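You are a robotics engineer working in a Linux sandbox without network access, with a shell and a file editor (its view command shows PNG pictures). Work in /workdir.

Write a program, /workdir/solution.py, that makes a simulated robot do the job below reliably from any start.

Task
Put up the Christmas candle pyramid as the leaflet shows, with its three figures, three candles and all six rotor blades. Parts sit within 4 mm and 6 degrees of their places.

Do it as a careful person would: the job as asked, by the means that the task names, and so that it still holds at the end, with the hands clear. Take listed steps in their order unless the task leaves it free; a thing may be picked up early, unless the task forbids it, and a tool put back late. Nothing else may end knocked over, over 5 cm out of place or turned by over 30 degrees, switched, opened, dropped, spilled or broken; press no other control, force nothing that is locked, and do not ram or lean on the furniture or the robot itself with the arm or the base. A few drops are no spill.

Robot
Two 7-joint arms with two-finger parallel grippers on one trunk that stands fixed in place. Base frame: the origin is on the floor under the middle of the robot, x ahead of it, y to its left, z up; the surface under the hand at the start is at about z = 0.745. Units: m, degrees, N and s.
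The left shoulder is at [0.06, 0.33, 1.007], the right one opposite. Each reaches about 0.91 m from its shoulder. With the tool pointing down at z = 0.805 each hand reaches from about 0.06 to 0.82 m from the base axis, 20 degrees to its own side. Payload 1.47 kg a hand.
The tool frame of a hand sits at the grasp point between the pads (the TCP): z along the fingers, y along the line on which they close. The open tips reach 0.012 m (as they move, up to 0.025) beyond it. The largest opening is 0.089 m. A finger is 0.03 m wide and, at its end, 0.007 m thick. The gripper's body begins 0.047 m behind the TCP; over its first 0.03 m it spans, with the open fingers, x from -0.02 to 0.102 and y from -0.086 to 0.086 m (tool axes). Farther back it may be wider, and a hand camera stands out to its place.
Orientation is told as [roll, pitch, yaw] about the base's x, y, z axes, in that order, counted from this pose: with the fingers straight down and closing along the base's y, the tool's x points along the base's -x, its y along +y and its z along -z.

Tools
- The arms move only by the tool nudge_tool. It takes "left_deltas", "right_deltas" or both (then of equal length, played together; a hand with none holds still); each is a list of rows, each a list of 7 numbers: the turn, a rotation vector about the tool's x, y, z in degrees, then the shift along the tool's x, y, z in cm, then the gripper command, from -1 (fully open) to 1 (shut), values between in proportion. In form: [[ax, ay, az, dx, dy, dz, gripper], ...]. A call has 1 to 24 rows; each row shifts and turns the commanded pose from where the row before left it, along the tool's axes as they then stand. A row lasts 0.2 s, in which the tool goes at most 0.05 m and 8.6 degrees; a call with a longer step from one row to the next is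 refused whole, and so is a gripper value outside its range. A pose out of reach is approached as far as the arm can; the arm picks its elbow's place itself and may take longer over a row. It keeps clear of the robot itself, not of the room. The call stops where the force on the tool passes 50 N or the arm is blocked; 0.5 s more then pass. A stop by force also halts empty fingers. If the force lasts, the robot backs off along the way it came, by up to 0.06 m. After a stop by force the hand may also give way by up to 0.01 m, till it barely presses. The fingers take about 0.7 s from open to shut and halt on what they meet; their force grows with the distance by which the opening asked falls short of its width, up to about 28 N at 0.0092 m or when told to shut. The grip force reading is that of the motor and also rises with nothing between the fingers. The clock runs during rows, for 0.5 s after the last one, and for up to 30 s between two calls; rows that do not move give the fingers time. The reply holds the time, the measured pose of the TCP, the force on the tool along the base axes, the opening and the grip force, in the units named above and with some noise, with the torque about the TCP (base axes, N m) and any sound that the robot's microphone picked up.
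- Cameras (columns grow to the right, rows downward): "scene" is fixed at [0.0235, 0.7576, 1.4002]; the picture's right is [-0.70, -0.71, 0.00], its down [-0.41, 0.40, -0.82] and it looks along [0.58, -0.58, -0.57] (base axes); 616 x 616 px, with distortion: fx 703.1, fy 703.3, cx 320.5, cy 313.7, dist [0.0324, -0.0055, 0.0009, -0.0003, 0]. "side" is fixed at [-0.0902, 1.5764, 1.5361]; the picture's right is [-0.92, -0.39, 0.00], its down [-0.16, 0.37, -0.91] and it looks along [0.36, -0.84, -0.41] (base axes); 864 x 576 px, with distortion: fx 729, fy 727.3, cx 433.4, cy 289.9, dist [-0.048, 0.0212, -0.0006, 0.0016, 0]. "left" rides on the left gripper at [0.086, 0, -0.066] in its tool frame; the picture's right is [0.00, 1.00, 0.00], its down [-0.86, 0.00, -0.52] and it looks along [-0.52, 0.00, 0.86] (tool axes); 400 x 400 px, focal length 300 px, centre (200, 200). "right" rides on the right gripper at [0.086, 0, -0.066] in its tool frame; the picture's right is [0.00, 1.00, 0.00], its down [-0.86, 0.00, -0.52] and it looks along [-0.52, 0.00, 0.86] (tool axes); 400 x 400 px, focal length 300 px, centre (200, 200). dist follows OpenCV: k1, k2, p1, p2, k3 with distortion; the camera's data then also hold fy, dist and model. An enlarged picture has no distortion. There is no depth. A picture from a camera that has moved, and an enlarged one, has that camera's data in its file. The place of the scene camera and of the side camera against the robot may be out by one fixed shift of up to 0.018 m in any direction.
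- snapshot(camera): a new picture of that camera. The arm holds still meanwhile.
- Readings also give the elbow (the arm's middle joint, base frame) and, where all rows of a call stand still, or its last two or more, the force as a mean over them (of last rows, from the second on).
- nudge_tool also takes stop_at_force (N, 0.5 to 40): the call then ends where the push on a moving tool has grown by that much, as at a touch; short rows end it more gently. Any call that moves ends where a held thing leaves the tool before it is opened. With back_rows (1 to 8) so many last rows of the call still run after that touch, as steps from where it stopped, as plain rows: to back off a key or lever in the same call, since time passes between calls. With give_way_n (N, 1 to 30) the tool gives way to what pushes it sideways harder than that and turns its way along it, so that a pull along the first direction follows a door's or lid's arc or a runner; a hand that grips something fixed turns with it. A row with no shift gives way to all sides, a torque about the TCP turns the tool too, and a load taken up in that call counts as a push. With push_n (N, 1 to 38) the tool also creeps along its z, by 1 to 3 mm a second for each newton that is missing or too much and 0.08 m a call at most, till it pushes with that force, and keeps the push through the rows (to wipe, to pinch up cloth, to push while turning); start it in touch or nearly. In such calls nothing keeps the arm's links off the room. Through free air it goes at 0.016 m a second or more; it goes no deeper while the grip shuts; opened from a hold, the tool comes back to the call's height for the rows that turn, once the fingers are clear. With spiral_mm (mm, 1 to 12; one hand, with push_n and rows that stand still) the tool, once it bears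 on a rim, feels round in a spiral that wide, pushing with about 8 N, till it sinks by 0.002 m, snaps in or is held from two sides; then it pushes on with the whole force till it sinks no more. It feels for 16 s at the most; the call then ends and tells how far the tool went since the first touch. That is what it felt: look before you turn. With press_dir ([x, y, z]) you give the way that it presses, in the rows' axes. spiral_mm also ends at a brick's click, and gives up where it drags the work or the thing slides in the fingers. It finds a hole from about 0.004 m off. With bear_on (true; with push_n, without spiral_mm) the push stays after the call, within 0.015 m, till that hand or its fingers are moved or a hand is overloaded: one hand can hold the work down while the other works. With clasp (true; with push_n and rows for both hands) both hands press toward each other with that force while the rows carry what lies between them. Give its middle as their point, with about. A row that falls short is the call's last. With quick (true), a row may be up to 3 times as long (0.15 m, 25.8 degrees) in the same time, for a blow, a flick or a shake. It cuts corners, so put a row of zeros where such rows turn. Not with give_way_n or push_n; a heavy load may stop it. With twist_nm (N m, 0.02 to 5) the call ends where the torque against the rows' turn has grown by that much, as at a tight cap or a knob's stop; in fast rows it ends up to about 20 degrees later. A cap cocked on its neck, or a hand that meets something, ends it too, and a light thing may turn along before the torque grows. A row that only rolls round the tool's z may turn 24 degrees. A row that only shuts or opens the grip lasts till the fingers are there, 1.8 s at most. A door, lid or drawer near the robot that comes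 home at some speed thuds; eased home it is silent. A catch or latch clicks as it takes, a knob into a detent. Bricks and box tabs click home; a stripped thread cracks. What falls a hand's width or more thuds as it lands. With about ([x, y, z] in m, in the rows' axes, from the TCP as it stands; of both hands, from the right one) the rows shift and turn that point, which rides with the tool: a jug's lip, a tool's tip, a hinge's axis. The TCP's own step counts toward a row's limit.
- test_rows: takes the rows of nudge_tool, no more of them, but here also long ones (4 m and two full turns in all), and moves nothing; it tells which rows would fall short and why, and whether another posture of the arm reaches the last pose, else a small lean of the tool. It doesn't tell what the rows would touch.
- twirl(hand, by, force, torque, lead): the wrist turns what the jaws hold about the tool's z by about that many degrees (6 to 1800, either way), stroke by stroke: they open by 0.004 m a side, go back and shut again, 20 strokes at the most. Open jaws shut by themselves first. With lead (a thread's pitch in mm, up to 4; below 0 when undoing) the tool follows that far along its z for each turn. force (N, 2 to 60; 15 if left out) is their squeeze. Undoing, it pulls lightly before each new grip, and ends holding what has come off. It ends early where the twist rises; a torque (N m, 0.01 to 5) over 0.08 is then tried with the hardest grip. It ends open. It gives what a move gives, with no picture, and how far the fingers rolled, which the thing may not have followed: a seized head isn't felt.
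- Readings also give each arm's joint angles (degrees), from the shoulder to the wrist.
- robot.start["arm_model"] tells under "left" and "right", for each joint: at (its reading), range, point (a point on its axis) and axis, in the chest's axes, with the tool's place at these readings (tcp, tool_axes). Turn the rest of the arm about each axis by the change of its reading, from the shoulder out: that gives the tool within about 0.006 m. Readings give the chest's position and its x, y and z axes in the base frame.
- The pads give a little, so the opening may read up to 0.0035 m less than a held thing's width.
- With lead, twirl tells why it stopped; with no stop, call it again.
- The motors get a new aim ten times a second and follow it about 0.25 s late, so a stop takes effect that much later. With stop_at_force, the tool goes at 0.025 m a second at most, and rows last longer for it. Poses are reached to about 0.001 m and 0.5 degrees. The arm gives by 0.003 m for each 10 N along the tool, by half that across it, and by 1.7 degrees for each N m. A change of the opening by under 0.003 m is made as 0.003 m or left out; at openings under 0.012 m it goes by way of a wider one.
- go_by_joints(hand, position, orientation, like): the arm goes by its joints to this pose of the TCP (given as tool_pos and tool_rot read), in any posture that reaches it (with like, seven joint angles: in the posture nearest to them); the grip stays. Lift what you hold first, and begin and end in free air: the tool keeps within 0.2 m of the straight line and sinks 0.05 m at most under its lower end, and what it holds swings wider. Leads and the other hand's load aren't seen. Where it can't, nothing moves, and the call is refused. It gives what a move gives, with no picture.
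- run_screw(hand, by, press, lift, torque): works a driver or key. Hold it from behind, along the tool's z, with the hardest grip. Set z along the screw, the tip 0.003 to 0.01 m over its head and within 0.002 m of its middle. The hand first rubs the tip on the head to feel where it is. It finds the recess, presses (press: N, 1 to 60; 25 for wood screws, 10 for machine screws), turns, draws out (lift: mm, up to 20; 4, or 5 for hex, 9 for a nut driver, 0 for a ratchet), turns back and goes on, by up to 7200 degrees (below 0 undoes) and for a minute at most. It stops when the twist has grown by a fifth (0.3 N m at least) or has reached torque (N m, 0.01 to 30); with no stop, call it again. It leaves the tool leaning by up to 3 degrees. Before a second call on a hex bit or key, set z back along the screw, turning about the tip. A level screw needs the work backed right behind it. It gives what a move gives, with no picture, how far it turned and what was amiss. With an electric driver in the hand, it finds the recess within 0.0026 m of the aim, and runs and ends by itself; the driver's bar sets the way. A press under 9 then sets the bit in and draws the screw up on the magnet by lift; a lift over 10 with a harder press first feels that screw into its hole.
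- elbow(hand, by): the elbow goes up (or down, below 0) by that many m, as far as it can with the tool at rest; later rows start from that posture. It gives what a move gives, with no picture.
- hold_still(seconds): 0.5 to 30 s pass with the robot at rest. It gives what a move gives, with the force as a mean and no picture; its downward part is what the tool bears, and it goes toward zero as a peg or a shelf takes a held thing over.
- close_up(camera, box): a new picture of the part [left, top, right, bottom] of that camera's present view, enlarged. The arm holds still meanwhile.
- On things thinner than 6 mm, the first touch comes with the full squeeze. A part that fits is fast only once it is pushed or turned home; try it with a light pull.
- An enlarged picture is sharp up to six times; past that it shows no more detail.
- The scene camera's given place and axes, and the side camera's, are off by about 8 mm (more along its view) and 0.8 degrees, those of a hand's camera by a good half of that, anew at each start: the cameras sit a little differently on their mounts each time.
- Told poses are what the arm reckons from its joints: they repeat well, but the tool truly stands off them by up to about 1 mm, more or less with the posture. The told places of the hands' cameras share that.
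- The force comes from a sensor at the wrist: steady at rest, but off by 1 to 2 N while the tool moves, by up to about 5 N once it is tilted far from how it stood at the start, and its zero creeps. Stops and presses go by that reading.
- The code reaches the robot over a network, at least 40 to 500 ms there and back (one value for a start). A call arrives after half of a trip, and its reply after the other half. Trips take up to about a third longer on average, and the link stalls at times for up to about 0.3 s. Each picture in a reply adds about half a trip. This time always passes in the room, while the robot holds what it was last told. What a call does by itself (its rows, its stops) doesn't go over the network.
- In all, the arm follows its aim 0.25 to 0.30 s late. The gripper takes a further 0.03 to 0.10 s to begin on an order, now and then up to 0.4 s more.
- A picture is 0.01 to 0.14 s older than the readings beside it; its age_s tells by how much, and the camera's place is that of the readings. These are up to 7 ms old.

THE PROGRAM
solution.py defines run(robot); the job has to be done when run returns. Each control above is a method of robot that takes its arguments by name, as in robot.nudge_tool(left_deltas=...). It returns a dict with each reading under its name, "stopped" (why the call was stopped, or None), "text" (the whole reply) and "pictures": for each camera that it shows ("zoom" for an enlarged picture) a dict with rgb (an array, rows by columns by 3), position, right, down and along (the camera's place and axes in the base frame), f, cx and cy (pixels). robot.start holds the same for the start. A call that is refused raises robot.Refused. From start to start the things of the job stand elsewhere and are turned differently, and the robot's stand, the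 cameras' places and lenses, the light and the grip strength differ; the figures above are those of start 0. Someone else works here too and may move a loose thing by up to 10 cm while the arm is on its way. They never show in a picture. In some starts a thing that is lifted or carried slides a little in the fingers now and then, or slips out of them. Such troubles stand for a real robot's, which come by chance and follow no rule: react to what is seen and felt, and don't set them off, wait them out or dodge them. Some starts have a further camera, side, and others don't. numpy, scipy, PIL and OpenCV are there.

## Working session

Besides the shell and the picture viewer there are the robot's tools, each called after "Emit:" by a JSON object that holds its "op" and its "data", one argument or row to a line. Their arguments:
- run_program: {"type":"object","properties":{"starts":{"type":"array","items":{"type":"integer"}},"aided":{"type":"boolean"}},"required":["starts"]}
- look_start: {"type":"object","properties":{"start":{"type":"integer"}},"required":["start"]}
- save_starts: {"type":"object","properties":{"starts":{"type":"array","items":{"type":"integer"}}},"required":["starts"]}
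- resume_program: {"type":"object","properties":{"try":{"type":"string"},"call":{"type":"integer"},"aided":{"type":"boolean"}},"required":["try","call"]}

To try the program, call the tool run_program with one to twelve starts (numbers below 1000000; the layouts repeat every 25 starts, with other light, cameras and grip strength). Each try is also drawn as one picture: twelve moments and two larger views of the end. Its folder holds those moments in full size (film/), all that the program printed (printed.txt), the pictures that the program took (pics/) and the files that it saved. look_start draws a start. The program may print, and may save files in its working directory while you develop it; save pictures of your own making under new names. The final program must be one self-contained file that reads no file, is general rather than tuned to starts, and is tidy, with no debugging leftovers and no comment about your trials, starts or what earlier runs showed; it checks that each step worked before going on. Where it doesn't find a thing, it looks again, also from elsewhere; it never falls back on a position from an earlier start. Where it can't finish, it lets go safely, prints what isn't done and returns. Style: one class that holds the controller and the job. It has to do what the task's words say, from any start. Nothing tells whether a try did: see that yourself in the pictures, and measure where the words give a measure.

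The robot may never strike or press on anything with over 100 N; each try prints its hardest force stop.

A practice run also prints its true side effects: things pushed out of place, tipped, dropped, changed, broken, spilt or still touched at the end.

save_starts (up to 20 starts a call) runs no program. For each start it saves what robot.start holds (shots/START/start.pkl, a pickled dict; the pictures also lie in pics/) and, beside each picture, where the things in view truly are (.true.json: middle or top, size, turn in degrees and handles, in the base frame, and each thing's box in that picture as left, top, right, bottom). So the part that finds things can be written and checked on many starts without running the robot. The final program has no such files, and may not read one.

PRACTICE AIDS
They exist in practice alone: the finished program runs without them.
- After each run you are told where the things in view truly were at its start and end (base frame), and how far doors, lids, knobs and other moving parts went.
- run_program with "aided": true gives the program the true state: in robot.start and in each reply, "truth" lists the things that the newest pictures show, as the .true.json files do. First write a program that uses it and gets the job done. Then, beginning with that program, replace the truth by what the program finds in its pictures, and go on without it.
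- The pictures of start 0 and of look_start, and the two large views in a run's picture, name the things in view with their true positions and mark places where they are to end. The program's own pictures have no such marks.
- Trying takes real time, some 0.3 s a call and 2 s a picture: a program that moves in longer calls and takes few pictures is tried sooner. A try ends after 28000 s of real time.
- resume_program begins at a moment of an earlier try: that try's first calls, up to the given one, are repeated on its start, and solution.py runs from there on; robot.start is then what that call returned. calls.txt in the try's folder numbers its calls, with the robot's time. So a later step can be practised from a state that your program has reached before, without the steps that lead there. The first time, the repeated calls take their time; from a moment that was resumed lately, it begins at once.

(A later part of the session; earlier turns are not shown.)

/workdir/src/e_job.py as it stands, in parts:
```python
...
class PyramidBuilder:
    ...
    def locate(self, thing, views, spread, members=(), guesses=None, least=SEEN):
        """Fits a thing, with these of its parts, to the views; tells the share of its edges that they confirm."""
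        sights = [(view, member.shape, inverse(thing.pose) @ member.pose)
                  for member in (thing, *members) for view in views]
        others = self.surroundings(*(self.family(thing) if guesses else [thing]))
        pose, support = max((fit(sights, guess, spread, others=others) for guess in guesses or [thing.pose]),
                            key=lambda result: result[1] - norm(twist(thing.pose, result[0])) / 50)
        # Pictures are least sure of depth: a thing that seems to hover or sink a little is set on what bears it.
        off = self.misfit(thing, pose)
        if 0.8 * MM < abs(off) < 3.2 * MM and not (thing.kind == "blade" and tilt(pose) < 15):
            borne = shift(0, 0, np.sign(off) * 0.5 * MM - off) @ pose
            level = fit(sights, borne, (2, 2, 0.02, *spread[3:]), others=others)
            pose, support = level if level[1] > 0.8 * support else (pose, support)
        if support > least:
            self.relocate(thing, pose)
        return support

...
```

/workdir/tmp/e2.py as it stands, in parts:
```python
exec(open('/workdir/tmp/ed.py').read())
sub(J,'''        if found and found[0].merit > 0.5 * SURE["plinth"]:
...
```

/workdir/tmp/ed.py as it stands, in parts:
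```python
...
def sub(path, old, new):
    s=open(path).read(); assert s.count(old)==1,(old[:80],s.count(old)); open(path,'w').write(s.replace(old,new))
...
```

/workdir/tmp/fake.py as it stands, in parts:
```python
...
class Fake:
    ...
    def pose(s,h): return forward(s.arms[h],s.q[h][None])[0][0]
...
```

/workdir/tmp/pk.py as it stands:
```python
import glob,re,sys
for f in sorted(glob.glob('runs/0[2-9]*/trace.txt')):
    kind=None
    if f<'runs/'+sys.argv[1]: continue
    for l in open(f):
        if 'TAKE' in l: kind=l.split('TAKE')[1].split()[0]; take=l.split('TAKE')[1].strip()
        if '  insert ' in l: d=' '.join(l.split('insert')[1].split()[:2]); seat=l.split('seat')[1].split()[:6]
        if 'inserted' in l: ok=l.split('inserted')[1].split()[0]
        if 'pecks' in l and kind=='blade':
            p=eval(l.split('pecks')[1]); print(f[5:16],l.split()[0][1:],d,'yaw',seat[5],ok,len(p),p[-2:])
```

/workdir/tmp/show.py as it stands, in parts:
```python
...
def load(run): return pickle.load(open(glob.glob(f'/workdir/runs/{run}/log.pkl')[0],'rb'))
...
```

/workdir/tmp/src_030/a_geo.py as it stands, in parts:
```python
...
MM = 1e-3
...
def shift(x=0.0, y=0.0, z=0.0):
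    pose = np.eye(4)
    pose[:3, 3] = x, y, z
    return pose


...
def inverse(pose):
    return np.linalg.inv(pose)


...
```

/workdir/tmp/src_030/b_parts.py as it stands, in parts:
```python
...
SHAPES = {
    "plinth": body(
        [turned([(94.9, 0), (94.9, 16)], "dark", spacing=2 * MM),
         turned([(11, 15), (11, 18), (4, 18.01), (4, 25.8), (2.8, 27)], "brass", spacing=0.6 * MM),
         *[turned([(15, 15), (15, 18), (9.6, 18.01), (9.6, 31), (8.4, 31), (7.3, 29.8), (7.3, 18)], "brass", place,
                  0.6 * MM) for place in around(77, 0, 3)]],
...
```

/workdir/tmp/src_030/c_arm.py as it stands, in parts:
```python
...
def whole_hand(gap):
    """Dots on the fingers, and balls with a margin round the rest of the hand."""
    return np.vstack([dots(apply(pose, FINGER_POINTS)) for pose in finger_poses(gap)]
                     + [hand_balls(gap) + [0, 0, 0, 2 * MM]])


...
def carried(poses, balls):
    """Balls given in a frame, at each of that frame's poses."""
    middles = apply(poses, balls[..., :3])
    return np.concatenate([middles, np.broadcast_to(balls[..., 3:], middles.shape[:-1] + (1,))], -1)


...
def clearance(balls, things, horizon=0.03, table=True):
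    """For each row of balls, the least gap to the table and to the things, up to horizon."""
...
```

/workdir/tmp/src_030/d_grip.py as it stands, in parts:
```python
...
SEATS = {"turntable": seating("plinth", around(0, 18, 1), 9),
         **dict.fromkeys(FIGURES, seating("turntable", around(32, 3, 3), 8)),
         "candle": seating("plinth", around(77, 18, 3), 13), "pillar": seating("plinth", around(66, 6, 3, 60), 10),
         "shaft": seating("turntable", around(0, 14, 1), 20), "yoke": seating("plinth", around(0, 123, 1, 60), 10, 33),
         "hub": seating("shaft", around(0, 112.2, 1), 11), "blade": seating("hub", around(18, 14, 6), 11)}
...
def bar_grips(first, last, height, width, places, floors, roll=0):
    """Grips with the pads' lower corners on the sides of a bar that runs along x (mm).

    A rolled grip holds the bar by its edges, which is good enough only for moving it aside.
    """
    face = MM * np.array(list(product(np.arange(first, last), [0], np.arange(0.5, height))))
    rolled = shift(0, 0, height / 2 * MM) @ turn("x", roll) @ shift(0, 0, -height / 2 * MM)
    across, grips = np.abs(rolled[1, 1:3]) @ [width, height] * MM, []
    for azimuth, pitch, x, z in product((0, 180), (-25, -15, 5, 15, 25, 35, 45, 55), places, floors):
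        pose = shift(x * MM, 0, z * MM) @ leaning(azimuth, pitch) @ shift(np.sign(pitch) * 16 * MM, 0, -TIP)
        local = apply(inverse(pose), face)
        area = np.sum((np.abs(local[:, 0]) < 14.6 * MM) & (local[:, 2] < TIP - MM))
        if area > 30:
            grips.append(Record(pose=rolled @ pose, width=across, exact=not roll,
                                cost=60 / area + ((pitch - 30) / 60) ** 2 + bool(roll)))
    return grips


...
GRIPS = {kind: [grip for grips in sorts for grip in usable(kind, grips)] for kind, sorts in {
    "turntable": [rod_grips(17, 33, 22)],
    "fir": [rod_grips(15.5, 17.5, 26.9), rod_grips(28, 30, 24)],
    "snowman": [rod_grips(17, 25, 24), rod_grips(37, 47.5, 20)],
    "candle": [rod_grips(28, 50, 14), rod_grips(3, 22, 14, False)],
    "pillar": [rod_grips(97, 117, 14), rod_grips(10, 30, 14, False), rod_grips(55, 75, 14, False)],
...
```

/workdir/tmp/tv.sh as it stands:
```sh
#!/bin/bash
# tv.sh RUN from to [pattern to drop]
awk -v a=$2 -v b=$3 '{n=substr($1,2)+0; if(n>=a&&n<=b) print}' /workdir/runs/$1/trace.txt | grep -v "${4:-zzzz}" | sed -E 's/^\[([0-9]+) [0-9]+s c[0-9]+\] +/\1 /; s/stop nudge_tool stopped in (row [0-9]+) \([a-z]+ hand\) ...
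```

View /workdir/runs/030_start62/film.png

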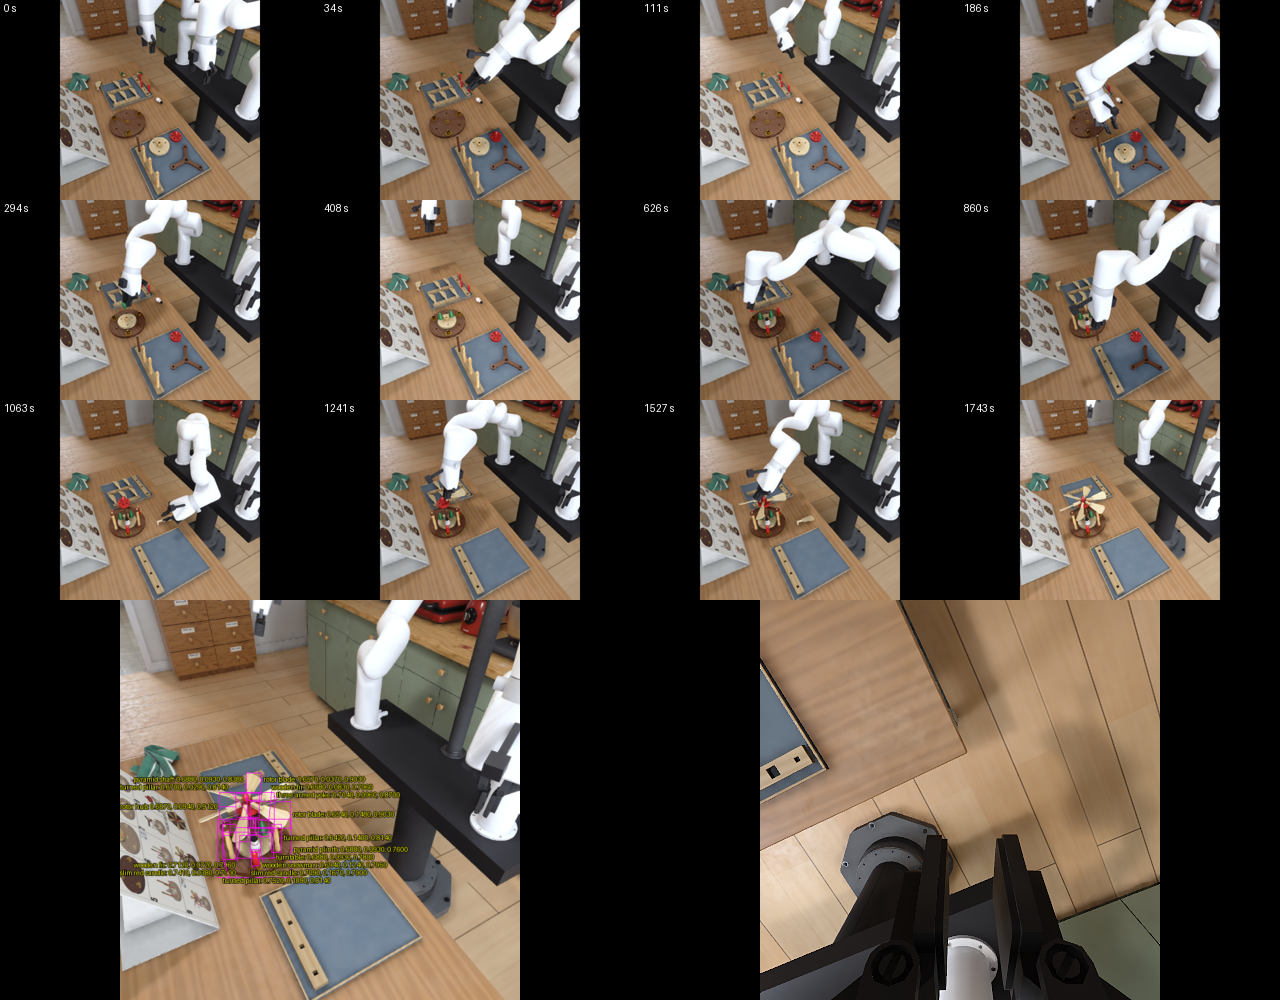

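```bash
cd /workdir; W=175 tmp/tv.sh 030_start62 641 653 | grep hub | tail -5; W=175 tmp/tv.sh 030_start62 682 688 | grep hub | tail -3; OMP_NUM_THREADS=1 python3 tmp/show.py 030_start62 3 1.2 p129 216 218 236 263 p139; grep -n "TAKE blade" runs/030_start62/trace.txt | cut -c1-150; python3 tmp/pk.py 030 | tail -32
```

```text
645 fit#210 hub p [126] sup 0.42 by [-2.5 1.2 0.4] [ 0.3 -0.2 -4.3] -> 686.7 94.2 888.9 -0.2 0.3 -160.4
645 fit#211 hub p [126] sup 0.42 by [-2.4 1.3 0.3] [ 0. -0.2 4.7] -> 686.8 94.2 888.8 0.2 0.2 -131.4
645 fit#212 hub p [126] sup 0.88 by [-2.4 1.4 0.4] [-0.2 -0.2 0.2] -> 686.7 94.2 888.9 0.3 -0.1 -115.9
648 fit#215 hub p [126, 128] sup 0.81 by [-0.1 0.1 -0.2] [ 0.1 -0. -0. ] -> 686.7 94.3 889.2 0.2 0.3 -175.9
652 fit#218 hub p [126, 128, 129] sup 0.68 by [ 0. -0. -0.1] [ 0.1 -0. -0. ] -> 686.7 94.4 889.1 0.1 0.4 -175.9
682 fit#241 hub p [130, 132, 133] sup 0.79 by [-0.1 0.3 -0.5] [ 0.1 -0.1 -0. ] -> 687.8 94.1 888.6 0.1 0.2 -173.7
686 fit#244 hub p [130, 132, 133, 134] sup 0.77 by [ 0.1 0. -0.1] [-0.1 0.1 0. ] -> 687.8 94.1 888.5 0.1 0.1 -173.7
686 fit#245 hub p [130, 132, 133, 134] sup 0.76 by [ 0.1 -0. -0. ] [-0. -0.1 -0. ] -> 687.9 94.1 888.8 0.1 0.2 -173.7
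366:[595 1168s c207] TAKE blade 752.9 -263.9 753.6 -42.7 5.0 -104.2 right cost 9.6 w13 s4 az87 lean51 STOP 531.7 200.5 758.4 -32.0 10.0 -135.0
373:[605 1195s c218] TAKE blade 749.5 -266.2 754.3 -48.1 3.8 -103.5 right cost 11.7 w13 s2 az61 lean40 STOP 546.1 168.8 758.4 -32.0 10.0 180.0
383:[626 1244s c225] TAKE blade 546.4 168.8 756.1 -31.9 9.9 179.9 right cost 4.2 w9 s4 az52 lean40 
512:[780 1605s c245] TAKE blade 698.2 -66.1 763.9 -1.7 1.3 -90.0 right cost 3.8 w9 s4 az96 lean16 
559:[812 1676s c257] TAKE blade 632.2 -188.1 764.4 -1.4 2.5 -89.8 right cost 3.7 w9 s4 az-93 lean23 
605:[850 1763s c269] TAKE blade 632.1 -66.2 766.0 -1.5 2.7 -90.0 right cost 3.8 w9 s4 az92 lean48 
654:[884 1844s c282] TAKE blade 566.2 -66.2 766.2 -1.2 3.1 -90.0 right cost 3.6 w9 s4 az-92 lean32 
700:[917 1921s c295] TAKE blade 566.3 -188.3 765.9 -1.3 3.4 -90.0 left cost 4.3 w9 s4 az-92 lean32 
747:[957 2014s c311] TAKE blade 546.6 170.1 755.5 -32.9 8.6 178.7 left cost 6.7 w9 s4 az32 lean53 
030_start60 604 az-16 lean15 yaw 164.0 False 5 [[0.1, 0.0, 9.3], [-1.0, 0.3, 9.9]]
030_start60 629 az-19 lean18 yaw 162.9 True 3 [[-0.5, 0.0, -0.7], [-1.3, 0.4, -1.0]]
030_start60 660 az86 lean12 yaw -76.7 True 2 [[-1.0, 0.7, -0.8], [-0.8, 1.6, -1.0]]
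030_start60 694 az34 lean21 yaw 43.6 True 2 [[2.1, -0.8, 0.0], [1.9, -1.3, -0.5]]
030_start60 735 az42 lean46 yaw -136.6 True 2 [[-0.5, 0.7, -0.7], [-1.6, 1.1, -1.5]]
030_start60 787 az-42 lean43 yaw 133.7 True 2 [[-0.2, -0.4, -0.2], [0.4, -1.4, -2.0]]
030_start60 823 az10 lean40 yaw 13.3 True 2 [[1.8, -0.2, -0.6], [1.5, -0.1, -1.6]]
030_start62 669 az2 lean14 yaw -175.9 False 5 [[-0.1, -1.7, 11.1], [-0.4, -0.1, 10.7]]
030_start62 715 az3 lean15 yaw -173.7 False 9 [[-1.8, 0.6, 10.9], [0.4, -0.9, 10.8]]
030_start62 772 az2 lean16 yaw -175.1 False 13 [[-1.2, -1.0, 10.9], [-2.7, 0.4, 11.1]]
030_start62 809 az62 lean15 yaw -118.2 True 2 [[-1.5, 0.3, 0.3], [-1.1, 0.9, -0.2]]
030_start62 847 az66 lean32 yaw 61.3 True 2 [[-0.1, -0.1, -0.8], [0.9, -0.5, -1.2]]
030_start62 881 az2 lean44 yaw -178.0 True 2 [[0.0, 0.1, -0.6], [0.1, -0.6, -1.6]]
030_start62 914 az-0 lean41 yaw 1.8 True 2 [[-0.6, 0.8, -0.7], [0.1, 1.1, -1.1]]
030_start62 954 az-59 lean34 yaw -58.2 True 2 [[-0.8, 0.3, 0.5], [-0.2, 0.7, -0.5]]
030_start62 987 az-62 lean28 yaw 121.6 True 2 [[-1.2, 0.1, 0.4], [-1.4, -0.6, 0.1]]
030_start63 773 az-87 lean16 yaw 89.6 True 2 [[0.5, -1.0, -0.3], [0.8, -2.2, -0.6]]
030_start63 805 az83 lean10 yaw -90.9 True 2 [[0.6, 1.1, -0.9], [0.4, 0.8, -1.5]]
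030_start63 848 az-29 lean48 yaw 149.7 True 2 [[0.7, -0.4, -0.8], [-0.2, -1.4, -2.1]]
030_start63 880 az-29 lean41 yaw -29.9 True 2 [[-0.9, -0.2, 0.8], [0.9, 0.7, -2.1]]
030_start63 923 az32 lean47 yaw -149.5 True 2 [[-0.9, 0.6, 0.3], [-1.1, 0.3, -1.2]]
030_start63 978 az-59 lean51 yaw -58.9 True 2 [[0.2, -0.1, -0.3], [0.5, 0.9, -0.8]]
030_start83 633 az-52 lean16 yaw 128.1 True 2 [[0.3, -0.4, 0.2], [-0.9, -0.4, -0.2]]
030_start83 668 az37 lean14 yaw -112.1 True 3 [[-2.1, 0.4, 0.8], [-2.6, 0.5, 0.4]]
030_start83 703 az5 lean22 yaw 8.6 True 2 [[0.5, 0.8, -0.1], [1.0, 0.9, -0.4]]
030_start83 746 az8 lean45 yaw -171.3 True 2 [[-0.2, -0.1, -0.2], [-0.9, -0.9, -0.8]]
030_start83 793 az93 lean42 yaw -82.0 True 2 [[0.2, 0.4, -0.6], [0.0, 1.1, -1.5]]
030_start83 829 az35 lean40 yaw 38.2 True 2 [[0.8, -0.7, -1.8], [2.0, -1.4, -2.3]]
```

View /workdir/tmp/a.png

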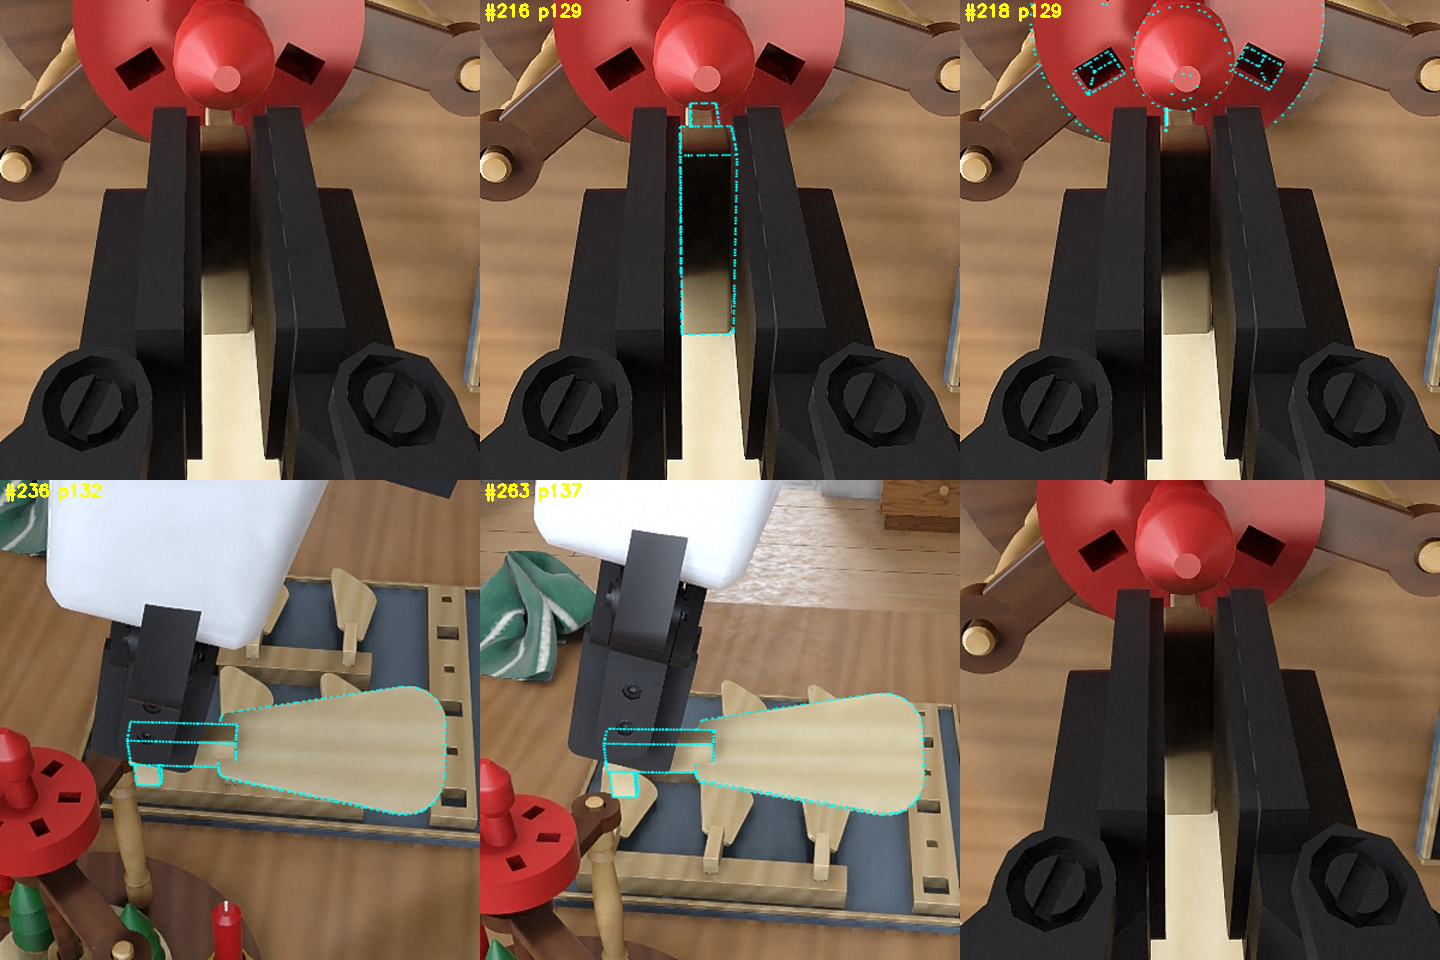

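```bash
cd /workdir; cat > tmp/t3.py <<'EOF'
exec(open('/workdir/tmp/fake.py').read())
import re
for f in sorted(glob.glob('runs/0[23][06789]_*/trace.txt')):
    run=os.path.dirname(f)
    if int(run[5:8])<26: continue
    T=open(f).read(); cks=sorted(int(re.findall(r'\d+',c)[-1]) for c in glob.glob(run+'/ck*.pkl'))
    for m in re.finditer(r'\[(\d+) [^\n]*insert (az\S+ lean\d+)[^\n]*seat (\S+ \S+ 90\d\.\d \S+ \S+ \S+) from.*?inserted (\w+).*?pecks ([^\n]*)',T,re.S):
        ck=max(c for c in cks if c<int(m[1])); d=pickle.load(open(f'{run}/ck{ck}.pkl','rb'))
        i=[v for v in d['held'].values() if v is not None]
        if not i: continue
        t=d['things'][i[0]]
        hub=[Record(shape=SHAPES['hub'],pose=np.eye(4))]
        tool=SEATS['blade'].places[0]@inverse(t['in_hand'])
        g=[clearance(carried(shift(0,0,h*MM)@tool,whole_hand(0.0091)),hub,table=False)*1e3 for h in (0,5,11,14)]
        n=m[5].count('],')+1
        if min(g)<2.2 or n>3: print(run[5:],m[1],m[2],m[4],n,np.round(g,1),'pitch',round(np.degrees(np.arcsin(tool[0,2]))), 'cam side',round(tool[0,0],1))
EOF
OMP_NUM_THREADS=1 python3 tmp/t3.py
```

```text
026_start28 617 az24 lean26 True 2 [1.9 3.4 5.6 6.7] pitch 25 cam side 0.9
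026_start41 583 az-30 lean6 False 5 [1.4 1.  1.  1.5] pitch -5 cam side -1.0
026_start41 614 az-36 lean6 False 11 [1.1 0.6 0.6 1.2] pitch -5 cam side -1.0
026_start41 664 az-41 lean6 False 17 [0.5 0.2 0.6 0.9] pitch -6 cam side -1.0
026_start41 732 az-63 lean7 True 20 [0.7 0.2 0.4 0.7] pitch -6 cam side -1.0
026_start41 858 az80 lean46 True 4 [ 5.1  7.  10.  11.5] pitch -45 cam side -0.7
026_start41 893 az26 lean38 True 2 [1.7 2.3 5.3 6.8] pitch -35 cam side -0.8
026_start41 929 az24 lean61 True 2 [0.3 2.8 5.8 7.6] pitch 55 cam side 0.6
026_start86 646 az-21 lean48 True 2 [0.5 2.9 5.9 7.4] pitch -55 cam side -0.6
026_start86 688 az100 lean43 False 5 [ 4.8  6.7  9.7 11.2] pitch -45 cam side -0.7
027_start29 608 az20 lean16 False 5 [2.6 2.3 2.4 3.2] pitch -15 cam side -1.0
027_start29 642 az18 lean18 True 2 [2.3 1.8 1.8 2.7] pitch -16 cam side -1.0
027_start29 677 az20 lean40 True 2 [-0.   2.2  5.   6.5] pitch 35 cam side 0.8
027_start29 801 az-35 lean60 False 5 [ 4.9  6.9  9.9 11.4] pitch -45 cam side -0.7
027_start51 567 az22 lean16 True 4 [2.7 2.5 2.6 3. ] pitch -15 cam side -1.0
027_start51 720 az84 lean52 True 2 [1.1 3.6 6.8 8.5] pitch 45 cam side 0.7
027_start66 519 az-16 lean5 True 2 [1.7 1.4 1.4 1.8] pitch -5 cam side -1.0
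027_start66 556 az-18 lean31 True 2 [1.5 3.1 5.1 6.2] pitch 25 cam side 0.9
027_start66 668 az99 lean26 True 2 [1.8 1.8 3.5 5. ] pitch -25 cam side -0.9
027_start66 705 az104 lean41 True 2 [1.7 4.  6.9 8.4] pitch 35 cam side 0.8
027_start66 743 az43 lean36 True 2 [1.9 2.5 5.4 6.9] pitch -35 cam side -0.8
028_start55 761 az87 lean49 True 4 [0.5 2.9 5.9 7.4] pitch -55 cam side -0.6
028_start56 601 az28 lean25 True 2 [1.6 3.2 5.4 6.6] pitch 25 cam side 0.9
028_start59 653 az32 lean27 True 2 [1.4 1.4 2.8 4.3] pitch -25 cam side -0.9
028_start59 730 az25 lean31 True 2 [2.  3.5 5.8 7. ] pitch 25 cam side 0.9
030_start60 588 az-16 lean15 False 5 [3.2 2.9 2.9 3.2] pitch -15 cam side -1.0
030_start62 653 az2 lean14 False 5 [ 0.4 -0.2 -0.1  0.9] pitch -15 cam side -1.0
030_start62 687 az3 lean15 False 9 [1.  0.4 0.4 1.3] pitch -14 cam side -1.0
030_start62 733 az2 lean16 False 13 [-0.5 -1.1 -0.5  1. ] pitch -15 cam side -1.0
030_start62 843 az66 lean32 True 2 [1.9 3.5 5.6 6.7] pitch 25 cam side 0.9
030_start62 910 az-0 lean41 True 2 [1.6 3.9 6.8 8.3] pitch 35 cam side 0.8
030_start62 984 az-62 lean28 True 2 [1.9 2.6 5.6 7.1] pitch -35 cam side -0.8
030_start63 769 az-87 lean16 True 2 [0.6 0.2 0.2 1.6] pitch -15 cam side 1.0
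030_start63 975 az-59 lean51 True 2 [1.3 3.9 7.1 8.7] pitch 45 cam side 0.7
```

```bash
cd /workdir; sed -e "s/        if min(g)<2.2 or n>3: print.*/        R.append((round(np.degrees(np.arcsin(tool[0,2]))\/10+.5)*10-5,int(np.sign(tool[0,0])),n if m[4]=='True' else 99,round(min(g[1:]),1),t['tries']))/; s/^import re/import re; R=[]/; s/<26: continue/<22: continue/; s/0\[23\]\[06789\]/0[23]?/" tmp/t3.py > tmp/t4.py; cat >> tmp/t4.py <<'EOF'
from collections import defaultdict
D=defaultdict(list)
for p,c,n,g,tr in R:
    if tr==0: D[c,p].append((n,g))
for k in sorted(D): print(k,len(D[k]),'bad',sum(n>3 for n,g in D[k]),[(n,float(g)) for n,g in D[k] if n>3],'median gap',np.median([g for n,g in D[k]]))
EOF
OMP_NUM_THREADS=1 python3 tmp/t4.py
```

```text
(-1, -55) 2 bad 1 [(4, 2.9)] median gap 2.9
(-1, -45) 44 bad 4 [(6, 6.9), (4, 7.0), (99, 6.7), (99, 6.9)] median gap 6.9
(-1, -35) 6 bad 0 [] median gap 2.6
(-1, -25) 2 bad 0 [] median gap 1.6
(-1, -15) 15 bad 4 [(99, 2.3), (4, 2.5), (99, 2.9), (99, -0.2)] median gap 2.6
(-1, -5) 4 bad 1 [(99, 1.0)] median gap 1.2999999999999998
(1, -15) 3 bad 0 [] median gap 2.6
(1, 15) 10 bad 0 [] median gap 4.0
(1, 25) 5 bad 0 [] median gap 3.4
(1, 35) 24 bad 0 [] median gap 6.6
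(1, 45) 4 bad 0 [] median gap 3.75
(1, 55) 1 bad 0 [] median gap 2.8
```

```bash
cd /workdir; W=165 tmp/tv.sh 030_start63 340 700 'detect\|appraise\|hub p\|touch row\|plinth p\|letgo\|tray p' | head -130
```

```text
342 dF [-0.2 0.2 0. ]
342 lifted gap 0.0141 F [0.3 0.1 0.1]
348 fit#119 candle p [73] sup 0.61 by [-0.9 -0.9 -0.1] [ 0.1 -0. 0. ] -> 646.3 177.4 813.1 0.3 0.6 -121.2
348 fit#120 candle p [73] sup 0.83 by [-1.1 -1.4 -2.4] [ 0.5 -0.1 -0.2] -> 646.2 177.0 810.8 0.1 0.9 -121.5
348 SLID?
356 fit#121 finger p [74] sup 0.69 by [-0.8 -3.2 0.2] [-0. -0. 0.] -> -0.5 -3.5 0.1 -0.0 -0.0 0.0
356 fit#122 candle p [73, 74] sup 0.65 by [-0.7 -1.7 0.6] [-1.9 -0.5 -0. ] -> 646.7 175.4 813.8 1.7 -1.0 -121.3
356 fit#123 candle p [73, 74] sup 0.60 by [-0.1 0.1 -2.7] [12.4 -4.8 0.1] -> 646.9 175.5 810.7 1.6 0.0 -121.4
356 fit#124 candle p [73, 74] sup 0.62 by [-1.7 -3.6 -2.4] [-13. 3.9 -0.2] -> 646.2 177.0 811.1 0.1 0.9 -121.3
356 fit#125 candle p [73, 74] sup 0.28 by [-0.4 -1.5 -6. ] [ 5.7 -2.3 0.3] -> 642.3 160.2 810.7 7.4 -22.4 -122.8
356 fit#126 candle p [73, 74] sup 0.28 by [ 0. 1. -3.8] [-1.2 0.1 -0.2] -> 652.7 197.6 814.7 -7.5 28.2 -123.1
356 MEASURED 2 2.6 1.0 0.7 1.4 -1.4 -0.0
362 fit#129 candle p [76] sup 0.50 by [ 0. 0.3 -0.2] [-0.3 -1.7 -0.1] -> 613.3 223.9 782.6 2.4 0.7 -120.9
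362 fit#130 candle p [76] sup 0.65 by [0.1 2.7 0.6] [ 5. -1.8 0. ] -> 613.5 229.1 783.5 -0.2 5.3 -120.8
362 SLID?
363 insert az78 lean31 seat 612.3 224.2 763.1 0.8 -0.3 -120.7 from 0.3 0.4 17.0 -0.1 0.0 0.1 F [0.4 0.2 0.1]
366 touch row 7 [[0.5, 0.3, 0.9]]
369 touch row 7 [[0.5, 0.2, 1.1]]
372 touch row 7 [[0.5, 0.2, 1.1]]
375 touch row 7 [[0.4, 0.0, 1.1]]
378 touch row 7 [[0.2, -0.2, 0.9]]
379 inserted False -0.5 1.0 27.8 -0.1 0.0 0.1 F [0.3 0.1 0.2]
379 pecks [[-0.2, -0.0, 12.8], [-2.1, -1.0, 13.1], [1.5, 0.3, 13.1], [0.4, -1.1, 12.9], [-0.8, 0.9, 12.8]]
379 SETBACK in place : the candle did not go in
382 fit#135 candle p [78] sup 0.85 by [-0.3 1. -0.1] [ 2.3 0.2 -0.2] -> 556.9 205.7 812.0 -2.2 1.0 -120.6
382 fit#136 candle p [78] sup 0.85 by [-0.4 0.9 -0.3] [ 2.5 0.2 -0.2] -> 556.9 205.7 811.8 -2.2 1.1 -120.6
390 fit#137 finger p [79] sup 0.64 by [-0.2 -1.8 2.5] [-0. -0. 0.] -> 0.2 -2.3 2.3 -0.0 -0.0 0.0
390 fit#138 candle p [78, 79] sup 0.65 by [-0.2 0.3 0.3] [ 0.6 0. -0.1] -> 557.1 204.1 812.4 -1.1 -0.4 -120.5
390 fit#139 candle p [78, 79] sup 0.53 by [ 0. 2.1 -0.3] [13.4 -3.1 -0.6] -> 556.5 203.5 812.4 -1.3 -1.3 -120.5
390 fit#140 candle p [78, 79] sup 0.61 by [-1.1 -1.5 -1.8] [-10.9 4. 0.4] -> 556.6 205.4 810.3 -2.4 1.2 -120.6
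390 fit#141 candle p [78, 79] sup 0.21 by [1.2 3.6 1.2] [-2.6 0.2 0.4] -> 553.5 187.1 820.1 8.8 -32.2 -122.0
390 fit#142 candle p [78, 79] sup 0.34 by [1.3 6.3 3.5] [ 6.3 -1.3 0.5] -> 564.5 231.6 821.9 -12.3 33.9 -124.5
390 MEASURED 2 -0.4 -0.5 0.3 -0.3 0.5 -0.1
394 fit#144 candle p [81] sup 0.83 by [-0.1 1. -0.3] [ 1.8 0.1 -0.1] -> 612.9 227.2 783.1 -0.6 1.3 -121.5
394 fit#145 candle p [81] sup 0.79 by [ 0. 1.4 -0.4] [ 2.9 -0.2 -0. ] -> 613.2 228.1 783.0 -0.9 2.3 -121.5
395 insert az73 lean29 seat 613.7 224.4 762.8 0.4 -0.1 -121.5 from -0.6 -0.9 17.5 0.0 -0.1 -0.1 F [0. 0.3 0. ]
398 touch row 20 [[0.3, 0.8, 1.3]]
399 touch row 6 [[0.0, 0.0, 1.3]]
399 inserted True 0.2 0.1 0.3 0.0 -0.1 -0.1 F [0. 0. 1.3]
399 pecks [[0.4, -0.3, 0.4], [0.2, 0.1, 0.3]]
402 fit#147 candle p [82] sup 0.91 by [ 0.4 -0.5 1. ] [0.4 0.1 0.1] -> 614.0 224.1 763.8 0.1 0.2 -121.4
402 VERIFIED candle True
402 TAKE pillar 762.6 454.4 754.9 -0.2 -1.7 1.9 left cost 1.1 w14 s4 az15 lean17 
409 fit#148 pillar p [83] sup 0.66 by [ 0.4 1. -0.4] [-0. 1.8 -0. ] -> 760.9 455.4 754.5 -0.2 0.1 1.9
411 fit#149 pillar p [83, 84] sup 0.61 by [ 0.8 -0.1 -3.5] [ 0.1 0.1 -0.1] -> 761.6 455.5 751.0 -0.1 0.2 1.8
418 dF [-0.3 0.1 -0.4]
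418 lifted gap 0.0137 F [ 0.4 -0.3 -0.3]
423 fit#152 pillar p [86] sup 0.52 by [ 0.4 0.2 -0.7] [-0.1 0.1 0. ] -> 664.3 191.8 792.6 -7.3 23.9 -3.1
423 fit#153 pillar p [86] sup 0.57 by [-1.5 -0.3 -2.7] [ 0. -0.2 -0. ] -> 662.8 191.4 790.5 -7.2 23.6 -3.1
427 fit#156 pillar p [88] sup 0.57 by [ 0.3 0.3 -0.4] [-0.1 0.2 0. ] -> 657.0 163.9 767.9 0.0 -0.1 -1.4
427 fit#157 pillar p [88] sup 0.64 by [-0.9 0. -3.6] [ 0.1 -0.2 -0.1] -> 656.4 163.8 764.7 0.2 -0.6 -1.5
428 insert az14 lean16 seat 656.4 164.6 750.5 -0.0 0.1 -1.3 from 0.3 -0.3 13.7 0.0 -0.1 -0.0 F [ 0.3 -0.2 0. ]
431 touch row 18 [[0.3, -0.1, 0.7]]
432 inserted True 0.1 0.3 -1.8 0.0 -0.2 -0.0 F [-0.7 0.4 7.1]
432 pecks [[-0.3, 0.4, -1.7], [0.1, 0.3, -1.8]]
435 fit#160 pillar p [89] sup 0.64 by [-0.6 0.4 -2.2] [ 0.2 -0.3 0.2] -> 656.2 165.3 748.3 0.2 -0.2 -1.1
435 VERIFIED pillar True
435 TAKE pillar 760.3 514.3 755.2 0.4 -1.7 1.7 left cost 0.8 w14 s4 az17 lean17 
441 fit#161 pillar p [90] sup 0.56 by [ 0.7 1.1 -0.1] [-0.6 1.8 -0. ] -> 758.9 514.7 755.0 -0.1 0.1 1.7
443 fit#162 pillar p [90, 91] sup 0.39 by [0.9 0.2 0.8] [ 0.4 -1.2 -0.1] -> 761.1 515.4 755.9 0.3 -1.1 1.6
443 LOSE pillar
443 SETBACK in take : the pillar is not where it was
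443 SEARCH ['pillar'] 1
453 racks [('pillar', 0.09, 758, 515, 756, 0)]
453 ENTER [('pillar', 0.09, 758, 515, 756, 0)] 
453 TAKE pillar 764.6 394.6 754.6 -0.5 -1.4 1.7 left cost 0.8 w14 s4 az0 lean16 
457 fit#164 pillar p [95] sup 0.61 by [-0.4 -0.5 -0.5] [-0.1 1.8 -0.1] -> 762.2 394.0 754.1 -0.6 0.4 1.7
457 fit#165 pillar p [95] sup 0.61 by [ 0.1 -0. -0. ] [-0. 0.4 -0. ] -> 761.9 393.9 751.5 -0.6 0.8 1.7
459 fit#166 pillar p [95, 96] sup 0.60 by [ 1. 0.5 -1.7] [ 0.5 -0.7 0. ] -> 763.6 395.1 749.8 -0.1 0.1 1.7
459 fit#167 pillar p [95, 96] sup 0.59 by [ 0.1 0. -0. ] [-0. 0.1 0. ] -> 763.6 395.1 750.5 -0.1 0.2 1.8
466 dF [ 0.2 -0.3 -0.2]
466 lifted gap 0.0141 F [ 0.4 -0.4 -0.1]
472 fit#169 pillar p [98] sup 0.53 by [ 0.1 -0.1 -0.1] [0.1 0.1 0.2] -> 559.9 108.2 792.3 -0.0 -24.9 -1.2
472 fit#170 pillar p [98] sup 0.55 by [ 0.2 -0.2 -2.2] [ 0. -0.2 0.3] -> 560.4 108.1 790.4 -0.1 -25.2 -1.1
476 fit#172 pillar p [100] sup 0.72 by [ 0.7 -0.5 -0.5] [0. 0.1 0.1] -> 574.4 85.8 768.3 -0.3 0.0 -1.4
476 fit#173 pillar p [100] sup 0.73 by [ 0.5 -0.5 -1. ] [0. 0. 0.1] -> 574.3 85.8 767.7 -0.3 -0.1 -1.4
477 insert az-4 lean15 seat 573.3 85.9 751.3 -0.0 -0.0 -1.8 from 0.5 -0.3 13.7 -0.3 0.1 -0.1 F [ 0.3 -0.5 0.4]
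480 touch row 18 [[0.4, -0.4, 0.6]]
481 touch row 5 [[0.9, -0.3, 0.2]]
481 inserted True 0.7 -0.3 -3.1 -0.2 0.1 -0.0 F [ 0.9 -0.3 0.2]
481 pecks [[-0.5, -0.7, -2.8], [0.7, -0.3, -3.1]]
484 fit#175 pillar p [101] sup 0.69 by [-0.2 0.1 -2.4] [0.1 0.1 0.1] -> 573.1 86.2 748.9 0.1 0.0 -1.8
484 VERIFIED pillar True
484 TAKE pillar 758.2 514.6 755.8 -0.2 -0.3 1.8 left cost 0.8 w14 s4 az16 lean15 
490 fit#176 pillar p [102] sup 0.56 by [ 0.5 -0.2 -0.2] [-0.6 1.3 0. ] -> 757.3 513.8 755.6 -0.7 1.0 1.8
492 fit#177 pillar p [102, 103] sup 0.40 by [1.4 0.4 0.7] [ 0.9 -1.3 0. ] -> 760.2 515.2 756.3 0.2 -0.4 1.9
492 LOSE pillar
492 SETBACK in take : the pillar is not where it was
492 SEARCH ['pillar'] 1
502 racks [('pillar', 0.08, 758, 516, 756, 0)]
502 ENTER [('pillar', 0.08, 758, 516, 756, 0)] 
502 TAKE pillar 757.7 515.7 755.8 0.3 -0.4 1.8 left cost 0.8 w14 s4 az18 lean15 
506 fit#180 pillar p [107] sup 0.53 by [ 1.3 -0.7 -0.2] [-0.8 1.2 0. ] -> 757.6 514.2 755.6 -0.5 0.9 1.8
508 fit#181 pillar p [107, 108] sup 0.52 by [ 1.3 0. -4.4] [ 0.2 -0.1 0.1] -> 758.9 514.5 751.2 -0.2 0.8 2.0
515 dF [-0.4 -0.1 -0.6]
515 lifted gap 0.0137 F [ 0.2 -0.3 -0.2]
520 fit#184 pillar p [110] sup 0.50 by [ 0.7 1.1 -1.3] [ 0.2 -0.3 -0.2] -> 557.8 224.4 792.0 -6.8 23.9 -3.7
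520 fit#185 pillar p [110] sup 0.59 by [-2. 0.5 -4. ] [ 0.2 -0.9 -0.5] -> 555.5 223.9 788.9 -6.7 23.4 -3.9
524 fit#188 pillar p [112] sup 0.61 by [ 0.7 0.9 -0.3] [ 0.5 -0.4 -0. ] -> 546.8 197.2 768.8 -0.1 -0.9 13.2
524 fit#189 pillar p [112] sup 0.66 by [-0.1 0.5 -2.7] [ 0.6 -0.8 -0.1] -> 546.4 196.9 766.5 -0.1 -1.3 13.1
525 insert az27 lean15 seat 547.0 198.0 751.1 -0.0 -0.7 13.5 from 0.3 0.3 13.9 -0.0 -0.1 0.2 F [ 0.2 -0.6 0. ]
527 touch row 9 [[-0.2, -0.4, 0.4]]
530 touch row 6 [[0.3, -0.5, -0.1]]
533 touch row 8 [[0.2, 0.3, 0.3]]
536 touch row 8 [[0.6, -1.1, 0.1]]
539 touch row 8 [[0.2, 0.3, 0.1]]
540 inserted False 0.1 -1.2 24.9 -0.0 -0.1 0.2 F [ 0.4 -0.5 -0.4]
540 pecks [[0.6, -0.2, 7.8], [2.7, 0.8, 9.3], [-0.6, -0.5, 7.8], [0.0, 0.6, 7.4], [0.4, -1.4, 8.7]]
540 SETBACK in place : the pillar did not go in
543 fit#194 pillar p [114] sup 0.41 by [ 0.6 1.4 -0.7] [ 1. -1. -0.5] -> 560.7 205.8 792.8 -6.6 22.9 11.8
543 fit#195 pillar p [114] sup 0.57 by [-0.7 0.9 -3. ] [ 0.4 -0.8 -0.4] -> 559.1 204.7 790.7 -7.1 23.3 11.7
543 SLID?
551 fit#196 finger p [115] sup 0.46 by [0.3 2.4 1.1] [-0. -0. -0.] -> 0.2 2.4 1.1 -0.0 -0.0 -0.0
551 fit#197 pillar p [114, 115] sup 0.62 by [ 1.1 1.9 -1. ] [ 0.4 -0.4 -0. ] -> 560.6 205.5 792.9 -7.1 23.7 12.0
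551 fit#198 pillar p [114, 115] sup 0.44 by [ 6.8 4.9 -8.2] [ 7.1 -13.1 -0.1] -> 559.5 204.9 791.0 -7.1 23.3 11.9
551 fit#199 pillar p [114, 115] sup 0.43 by [-6.8 -1.8 1.7] [-4.7 11.4 -0.7] -> 561.1 208.0 791.7 -5.6 22.8 11.9
551 fit#200 pillar p [114, 115] sup 0.14 by [-0.3 -0.3 0.2] [-2.1 3.7 0.1] -> 520.9 182.5 833.5 -24.3 56.1 0.4
551 fit#201 pillar p [114, 115] sup 0.22 by [-1.4 -2.1 -1.9] [-3.1 2.1 -0.1] -> 601.7 222.7 781.8 -1.8 -2.0 13.7
551 MEASURED 2 2.2 2.0 -0.1 0.3 -0.4 0.0
555 fit#204 pillar p [117] sup 0.60 by [-0.7 -1. 0.3] [-0.1 0. 0.1] -> 547.3 197.8 768.2 -0.6 -0.7 28.2
555 fit#205 pillar p [117] sup 0.69 by [-1.3 -1.7 -2. ] [ 0.2 -0.3 0.1] -> 547.0 197.5 765.9 -0.5 -1.1 28.2
556 insert az40 lean15 seat 546.5 198.3 751.1 -0.6 -0.7 28.1 from 1.2 0.0 13.3 -0.1 -0.0 0.1 F [ 0.4 -0.2 -0.2]
559 touch row 8 [[0.1, -0.3, 0.0]]
562 touch row 6 [[0.5, -0.3, 0.3]]
565 touch row 18 [[0.3, -0.1, 0.2]]
566 touch row 5 [[0.6, -0.1, 0.5]]
566 inserted True -0.5 -0.3 -0.9 -0.0 -0.1 0.1 F [ 0.6 -0.1 0.5]
566 pecks [[0.0, 0.1, 8.1], [2.3, 0.0, 10.1], [-0.9, -0.1, -0.9], [-0.5, -0.3, -0.9]]
569 fit#208 pillar p [118] sup 0.61 by [ 0.5 -0.4 -1.7] [0.5 0.8 0.1] -> 546.2 198.5 749.3 0.3 -0.3 28.1
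569 VERIFIED pillar True
```

```bash
cd /workdir; W=165 tmp/tv.sh 030_start63 625 700 'detect\|appraise\|hub p\|touch row\|plinth p\|letgo\|tray p' | head -40; grep -h "ENTER.*yoke" runs/030_start63/trace.txt
```

```text
626 fit#245 turntable p [125, 127, 128] sup 0.80 by [ 0.2 -0.9 -0.8] [0.1 0. 0.2] -> 593.0 149.0 763.2 -0.2 -0.4 58.7
626 fit#246 turntable p [125, 127, 128] sup 0.73 by [ 0.2 0. -0. ] [-0.1 -0.2 0.1] -> 593.3 148.9 764.0 -0.4 -0.3 58.8
628 fit#247 shaft p [129] sup 0.59 by [0.6 0.2 0. ] [ 0.4 -0.8 0. ] -> 594.5 149.0 805.3 0.4 -1.2 -1.1
628 fit#248 shaft p [129] sup 0.55 by [ 0.2 0.3 -2.2] [ 0.1 -0.6 -0. ] -> 593.9 148.7 803.1 0.1 -1.1 -1.2
628 fit#249 turntable p [125, 127, 128, 129] sup 0.80 by [-0.2 -0. -0.9] [0.1 0. 0.1] -> 593.1 148.9 763.1 -0.4 -0.4 58.9
628 fit#250 turntable p [125, 127, 128, 129] sup 0.71 by [ 0.2 0. -0. ] [-0. -0.1 -0. ] -> 593.3 148.9 764.0 -0.5 -0.4 58.9
629 insert az-3 lean14 seat 593.2 148.9 778.0 0.1 -0.6 -1.1 from 0.6 -0.6 24.1 -0.1 -0.0 -0.0 F [ 0.2 -0.4 -0.4]
633 touch row 4 [[0.3, -0.4, 0.0]]
634 touch row 5 [[0.6, -0.5, -0.3]]
634 inserted True 0.8 -0.2 -2.6 -0.1 -0.1 -0.0 F [ 0.6 -0.5 -0.3]
634 pecks [[0.2, -0.1, -2.6], [0.8, -0.2, -2.6]]
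637 fit#251 shaft p [130] sup 0.79 by [-0.3 -0.2 -2.1] [-0.1 0.1 0.1] -> 592.8 148.6 775.9 0.0 -0.5 -1.0
637 VERIFIED shaft True
637 LOOK AGAIN yoke
651 fit#252 yoke p [131, 132] sup 0.52 by [-1.8 0.9 7.6] [-2. -0.1 -1. ] -> 598.2 468.3 755.5 1.6 3.0 120.7
651 SETBACK in fetch : no grip suited the yoke as it lay
651 TAKE yoke 598.2 468.3 755.5 1.6 3.0 120.7 left cost 2.0 w16 s4 az-33 lean6 
655 fit#253 yoke p [133] sup 0.66 by [ 1.9 -1.3 -2.8] [-0.4 1.7 1. ] -> 600.2 467.1 752.6 3.2 2.4 121.7
655 fit#254 yoke p [133] sup 0.61 by [ 0.2 -0.1 -0. ] [-2.4 2.9 0. ] -> 600.3 466.9 754.2 7.0 2.9 121.9
657 fit#255 yoke p [133, 134] sup 0.49 by [-0.2 0.2 -2.2] [ 1.5 -0.4 -0.2] -> 600.0 467.1 751.7 5.9 1.8 121.7
657 SETBACK in take : the yoke lies otherwise than it seemed
657 TAKE yoke 600.0 467.1 751.7 5.9 1.8 121.7 left cost 3.3 w16 s4 az70 lean9 
661 fit#256 yoke p [135] sup 0.60 by [-2.3 2. -1.2] [ 1.5 -1.5 -0.1] -> 597.8 469.2 750.3 3.9 1.3 121.6
663 fit#257 yoke p [135, 136] sup 0.73 by [-0.1 0.4 -0.8] [ 3.1 -2.5 0.4] -> 597.9 469.9 749.1 0.1 0.0 121.9
663 fit#258 yoke p [135, 136] sup 0.69 by [ 0.2 0.2 -0. ] [ 1. 1.1 -0.1] -> 598.0 470.1 750.1 0.4 -1.4 121.8
670 dF [ 0.1 -0.1 -0.4]
670 lifted gap 0.016 F [ 0.3 -0.6 -0.6]
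675 fit#261 yoke p [138] sup 0.58 by [-0. 0.3 -0.7] [-0.4 -0.4 -0.5] -> 620.7 104.7 966.1 -0.6 1.2 132.5
675 fit#262 yoke p [138] sup 0.63 by [-0.2 0.3 -1. ] [-0.3 -0.7 -0.5] -> 620.6 104.7 965.9 -0.9 1.3 132.4
679 fit#265 yoke p [140] sup 0.53 by [-0.2 0.2 -0.6] [-0.4 -0.2 -0.3] -> 590.0 149.9 908.7 -0.1 0.1 133.5
679 fit#266 yoke p [140] sup 0.57 by [-0.3 0.3 -1. ] [-0.2 -0.4 -0.4] -> 589.9 150.0 908.3 -0.4 0.1 133.4
680 insert az75 lean15 seat 589.9 150.6 868.1 -0.4 -0.1 133.7 from -0.7 0.1 37.4 0.3 0.1 -0.2 F [ 0.3 -0.6 -0.4]
683 touch row 18 [[0.0, -0.7, 0.4]]
684 inserted True -1.4 0.4 -3.4 0.3 0.4 -0.3 F [-0.4 -0.3 6.9]
684 pecks [[-0.6, 0.9, -3.0], [-1.4, 0.4, -3.4]]
687 fit#269 yoke p [141] sup 0.69 by [-0.2 -0.5 -3.2] [0.1 0. 0. ] -> 589.8 150.1 864.8 -0.4 -0.2 133.8
687 VERIFIED yoke True
687 TAKE hub 578.2 338.6 748.7 1.0 -0.2 -88.9 left cost 0.9 w16 s4 az103 lean15 
[88 268s c90]   ENTER [('yoke', 0.15, 600, 468, 747, 1)] 
```

```bash
cd /workdir; cat > tmp/e3.py <<'EOF'
exec(open('/workdir/tmp/ed.py').read())
sub(J,'''        if 0.8 * MM < abs(off) < 3.2 * MM and not''','''        if 0.8 * MM < abs(off) < 7 * MM and not''')
sub(J,'''level if level[1] > 0.8 * support else (pose, support)''','''level if level[1] > (0.8 if abs(off) < 3.2 * MM else 1) * support else (pose, support)''')
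G='/workdir/src/d_grip.py'
sub(G,'''        if area > 30:
            grips.append(Record(pose=rolled @ pose, width=across, exact=not roll,
                                cost=60 / area + ((pitch - 30) / 60) ** 2 + bool(roll)))''','''        if area > 30:
            crowded = first < 0 and azimuth == 0 and pitch < 20  # a blade held so brings the fingers to the hub's knob
            grips.append(Record(pose=rolled @ pose, width=across, exact=not roll,
                                cost=60 / area + ((pitch - 30) / 60) ** 2 + bool(roll) + 0.8 * crowded))''')
EOF
python3 tmp/e3.py; awk 'length>120' src/*.py
cat > tmp/t5.py <<'EOF'
exec(open('/workdir/tmp/o.py').read())
print([(round(np.degrees(np.arcsin(g.pose[0,2]))),int(np.sign(g.pose[0,0])),round(g.cost,1)) for g in GRIPS['blade'] if g.exact][::12])
EOF
OMP_NUM_THREADS=1 python3 tmp/t5.py; python3 tmp/mk.py tmp/m1.py; rm -rf tmp/src_031; cp -r src tmp/src_031
```

```text
[(-25, 1, np.float64(2.8)), (-25, 1, np.float64(2.6)), (-15, 1, np.float64(2.8)), (25, 1, np.float64(0.9)), (45, 1, np.float64(0.6)), (55, 1, np.float64(0.8)), (15, -1, np.float64(2.0)), (-5, -1, np.float64(0.5)), (-15, -1, np.float64(0.7)), (-15, -1, np.float64(0.4)), (-25, -1, np.float64(0.5)), (-35, -1, np.float64(1.2)), (-45, -1, np.float64(0.6)), (-55, -1, np.float64(1.4))]
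```

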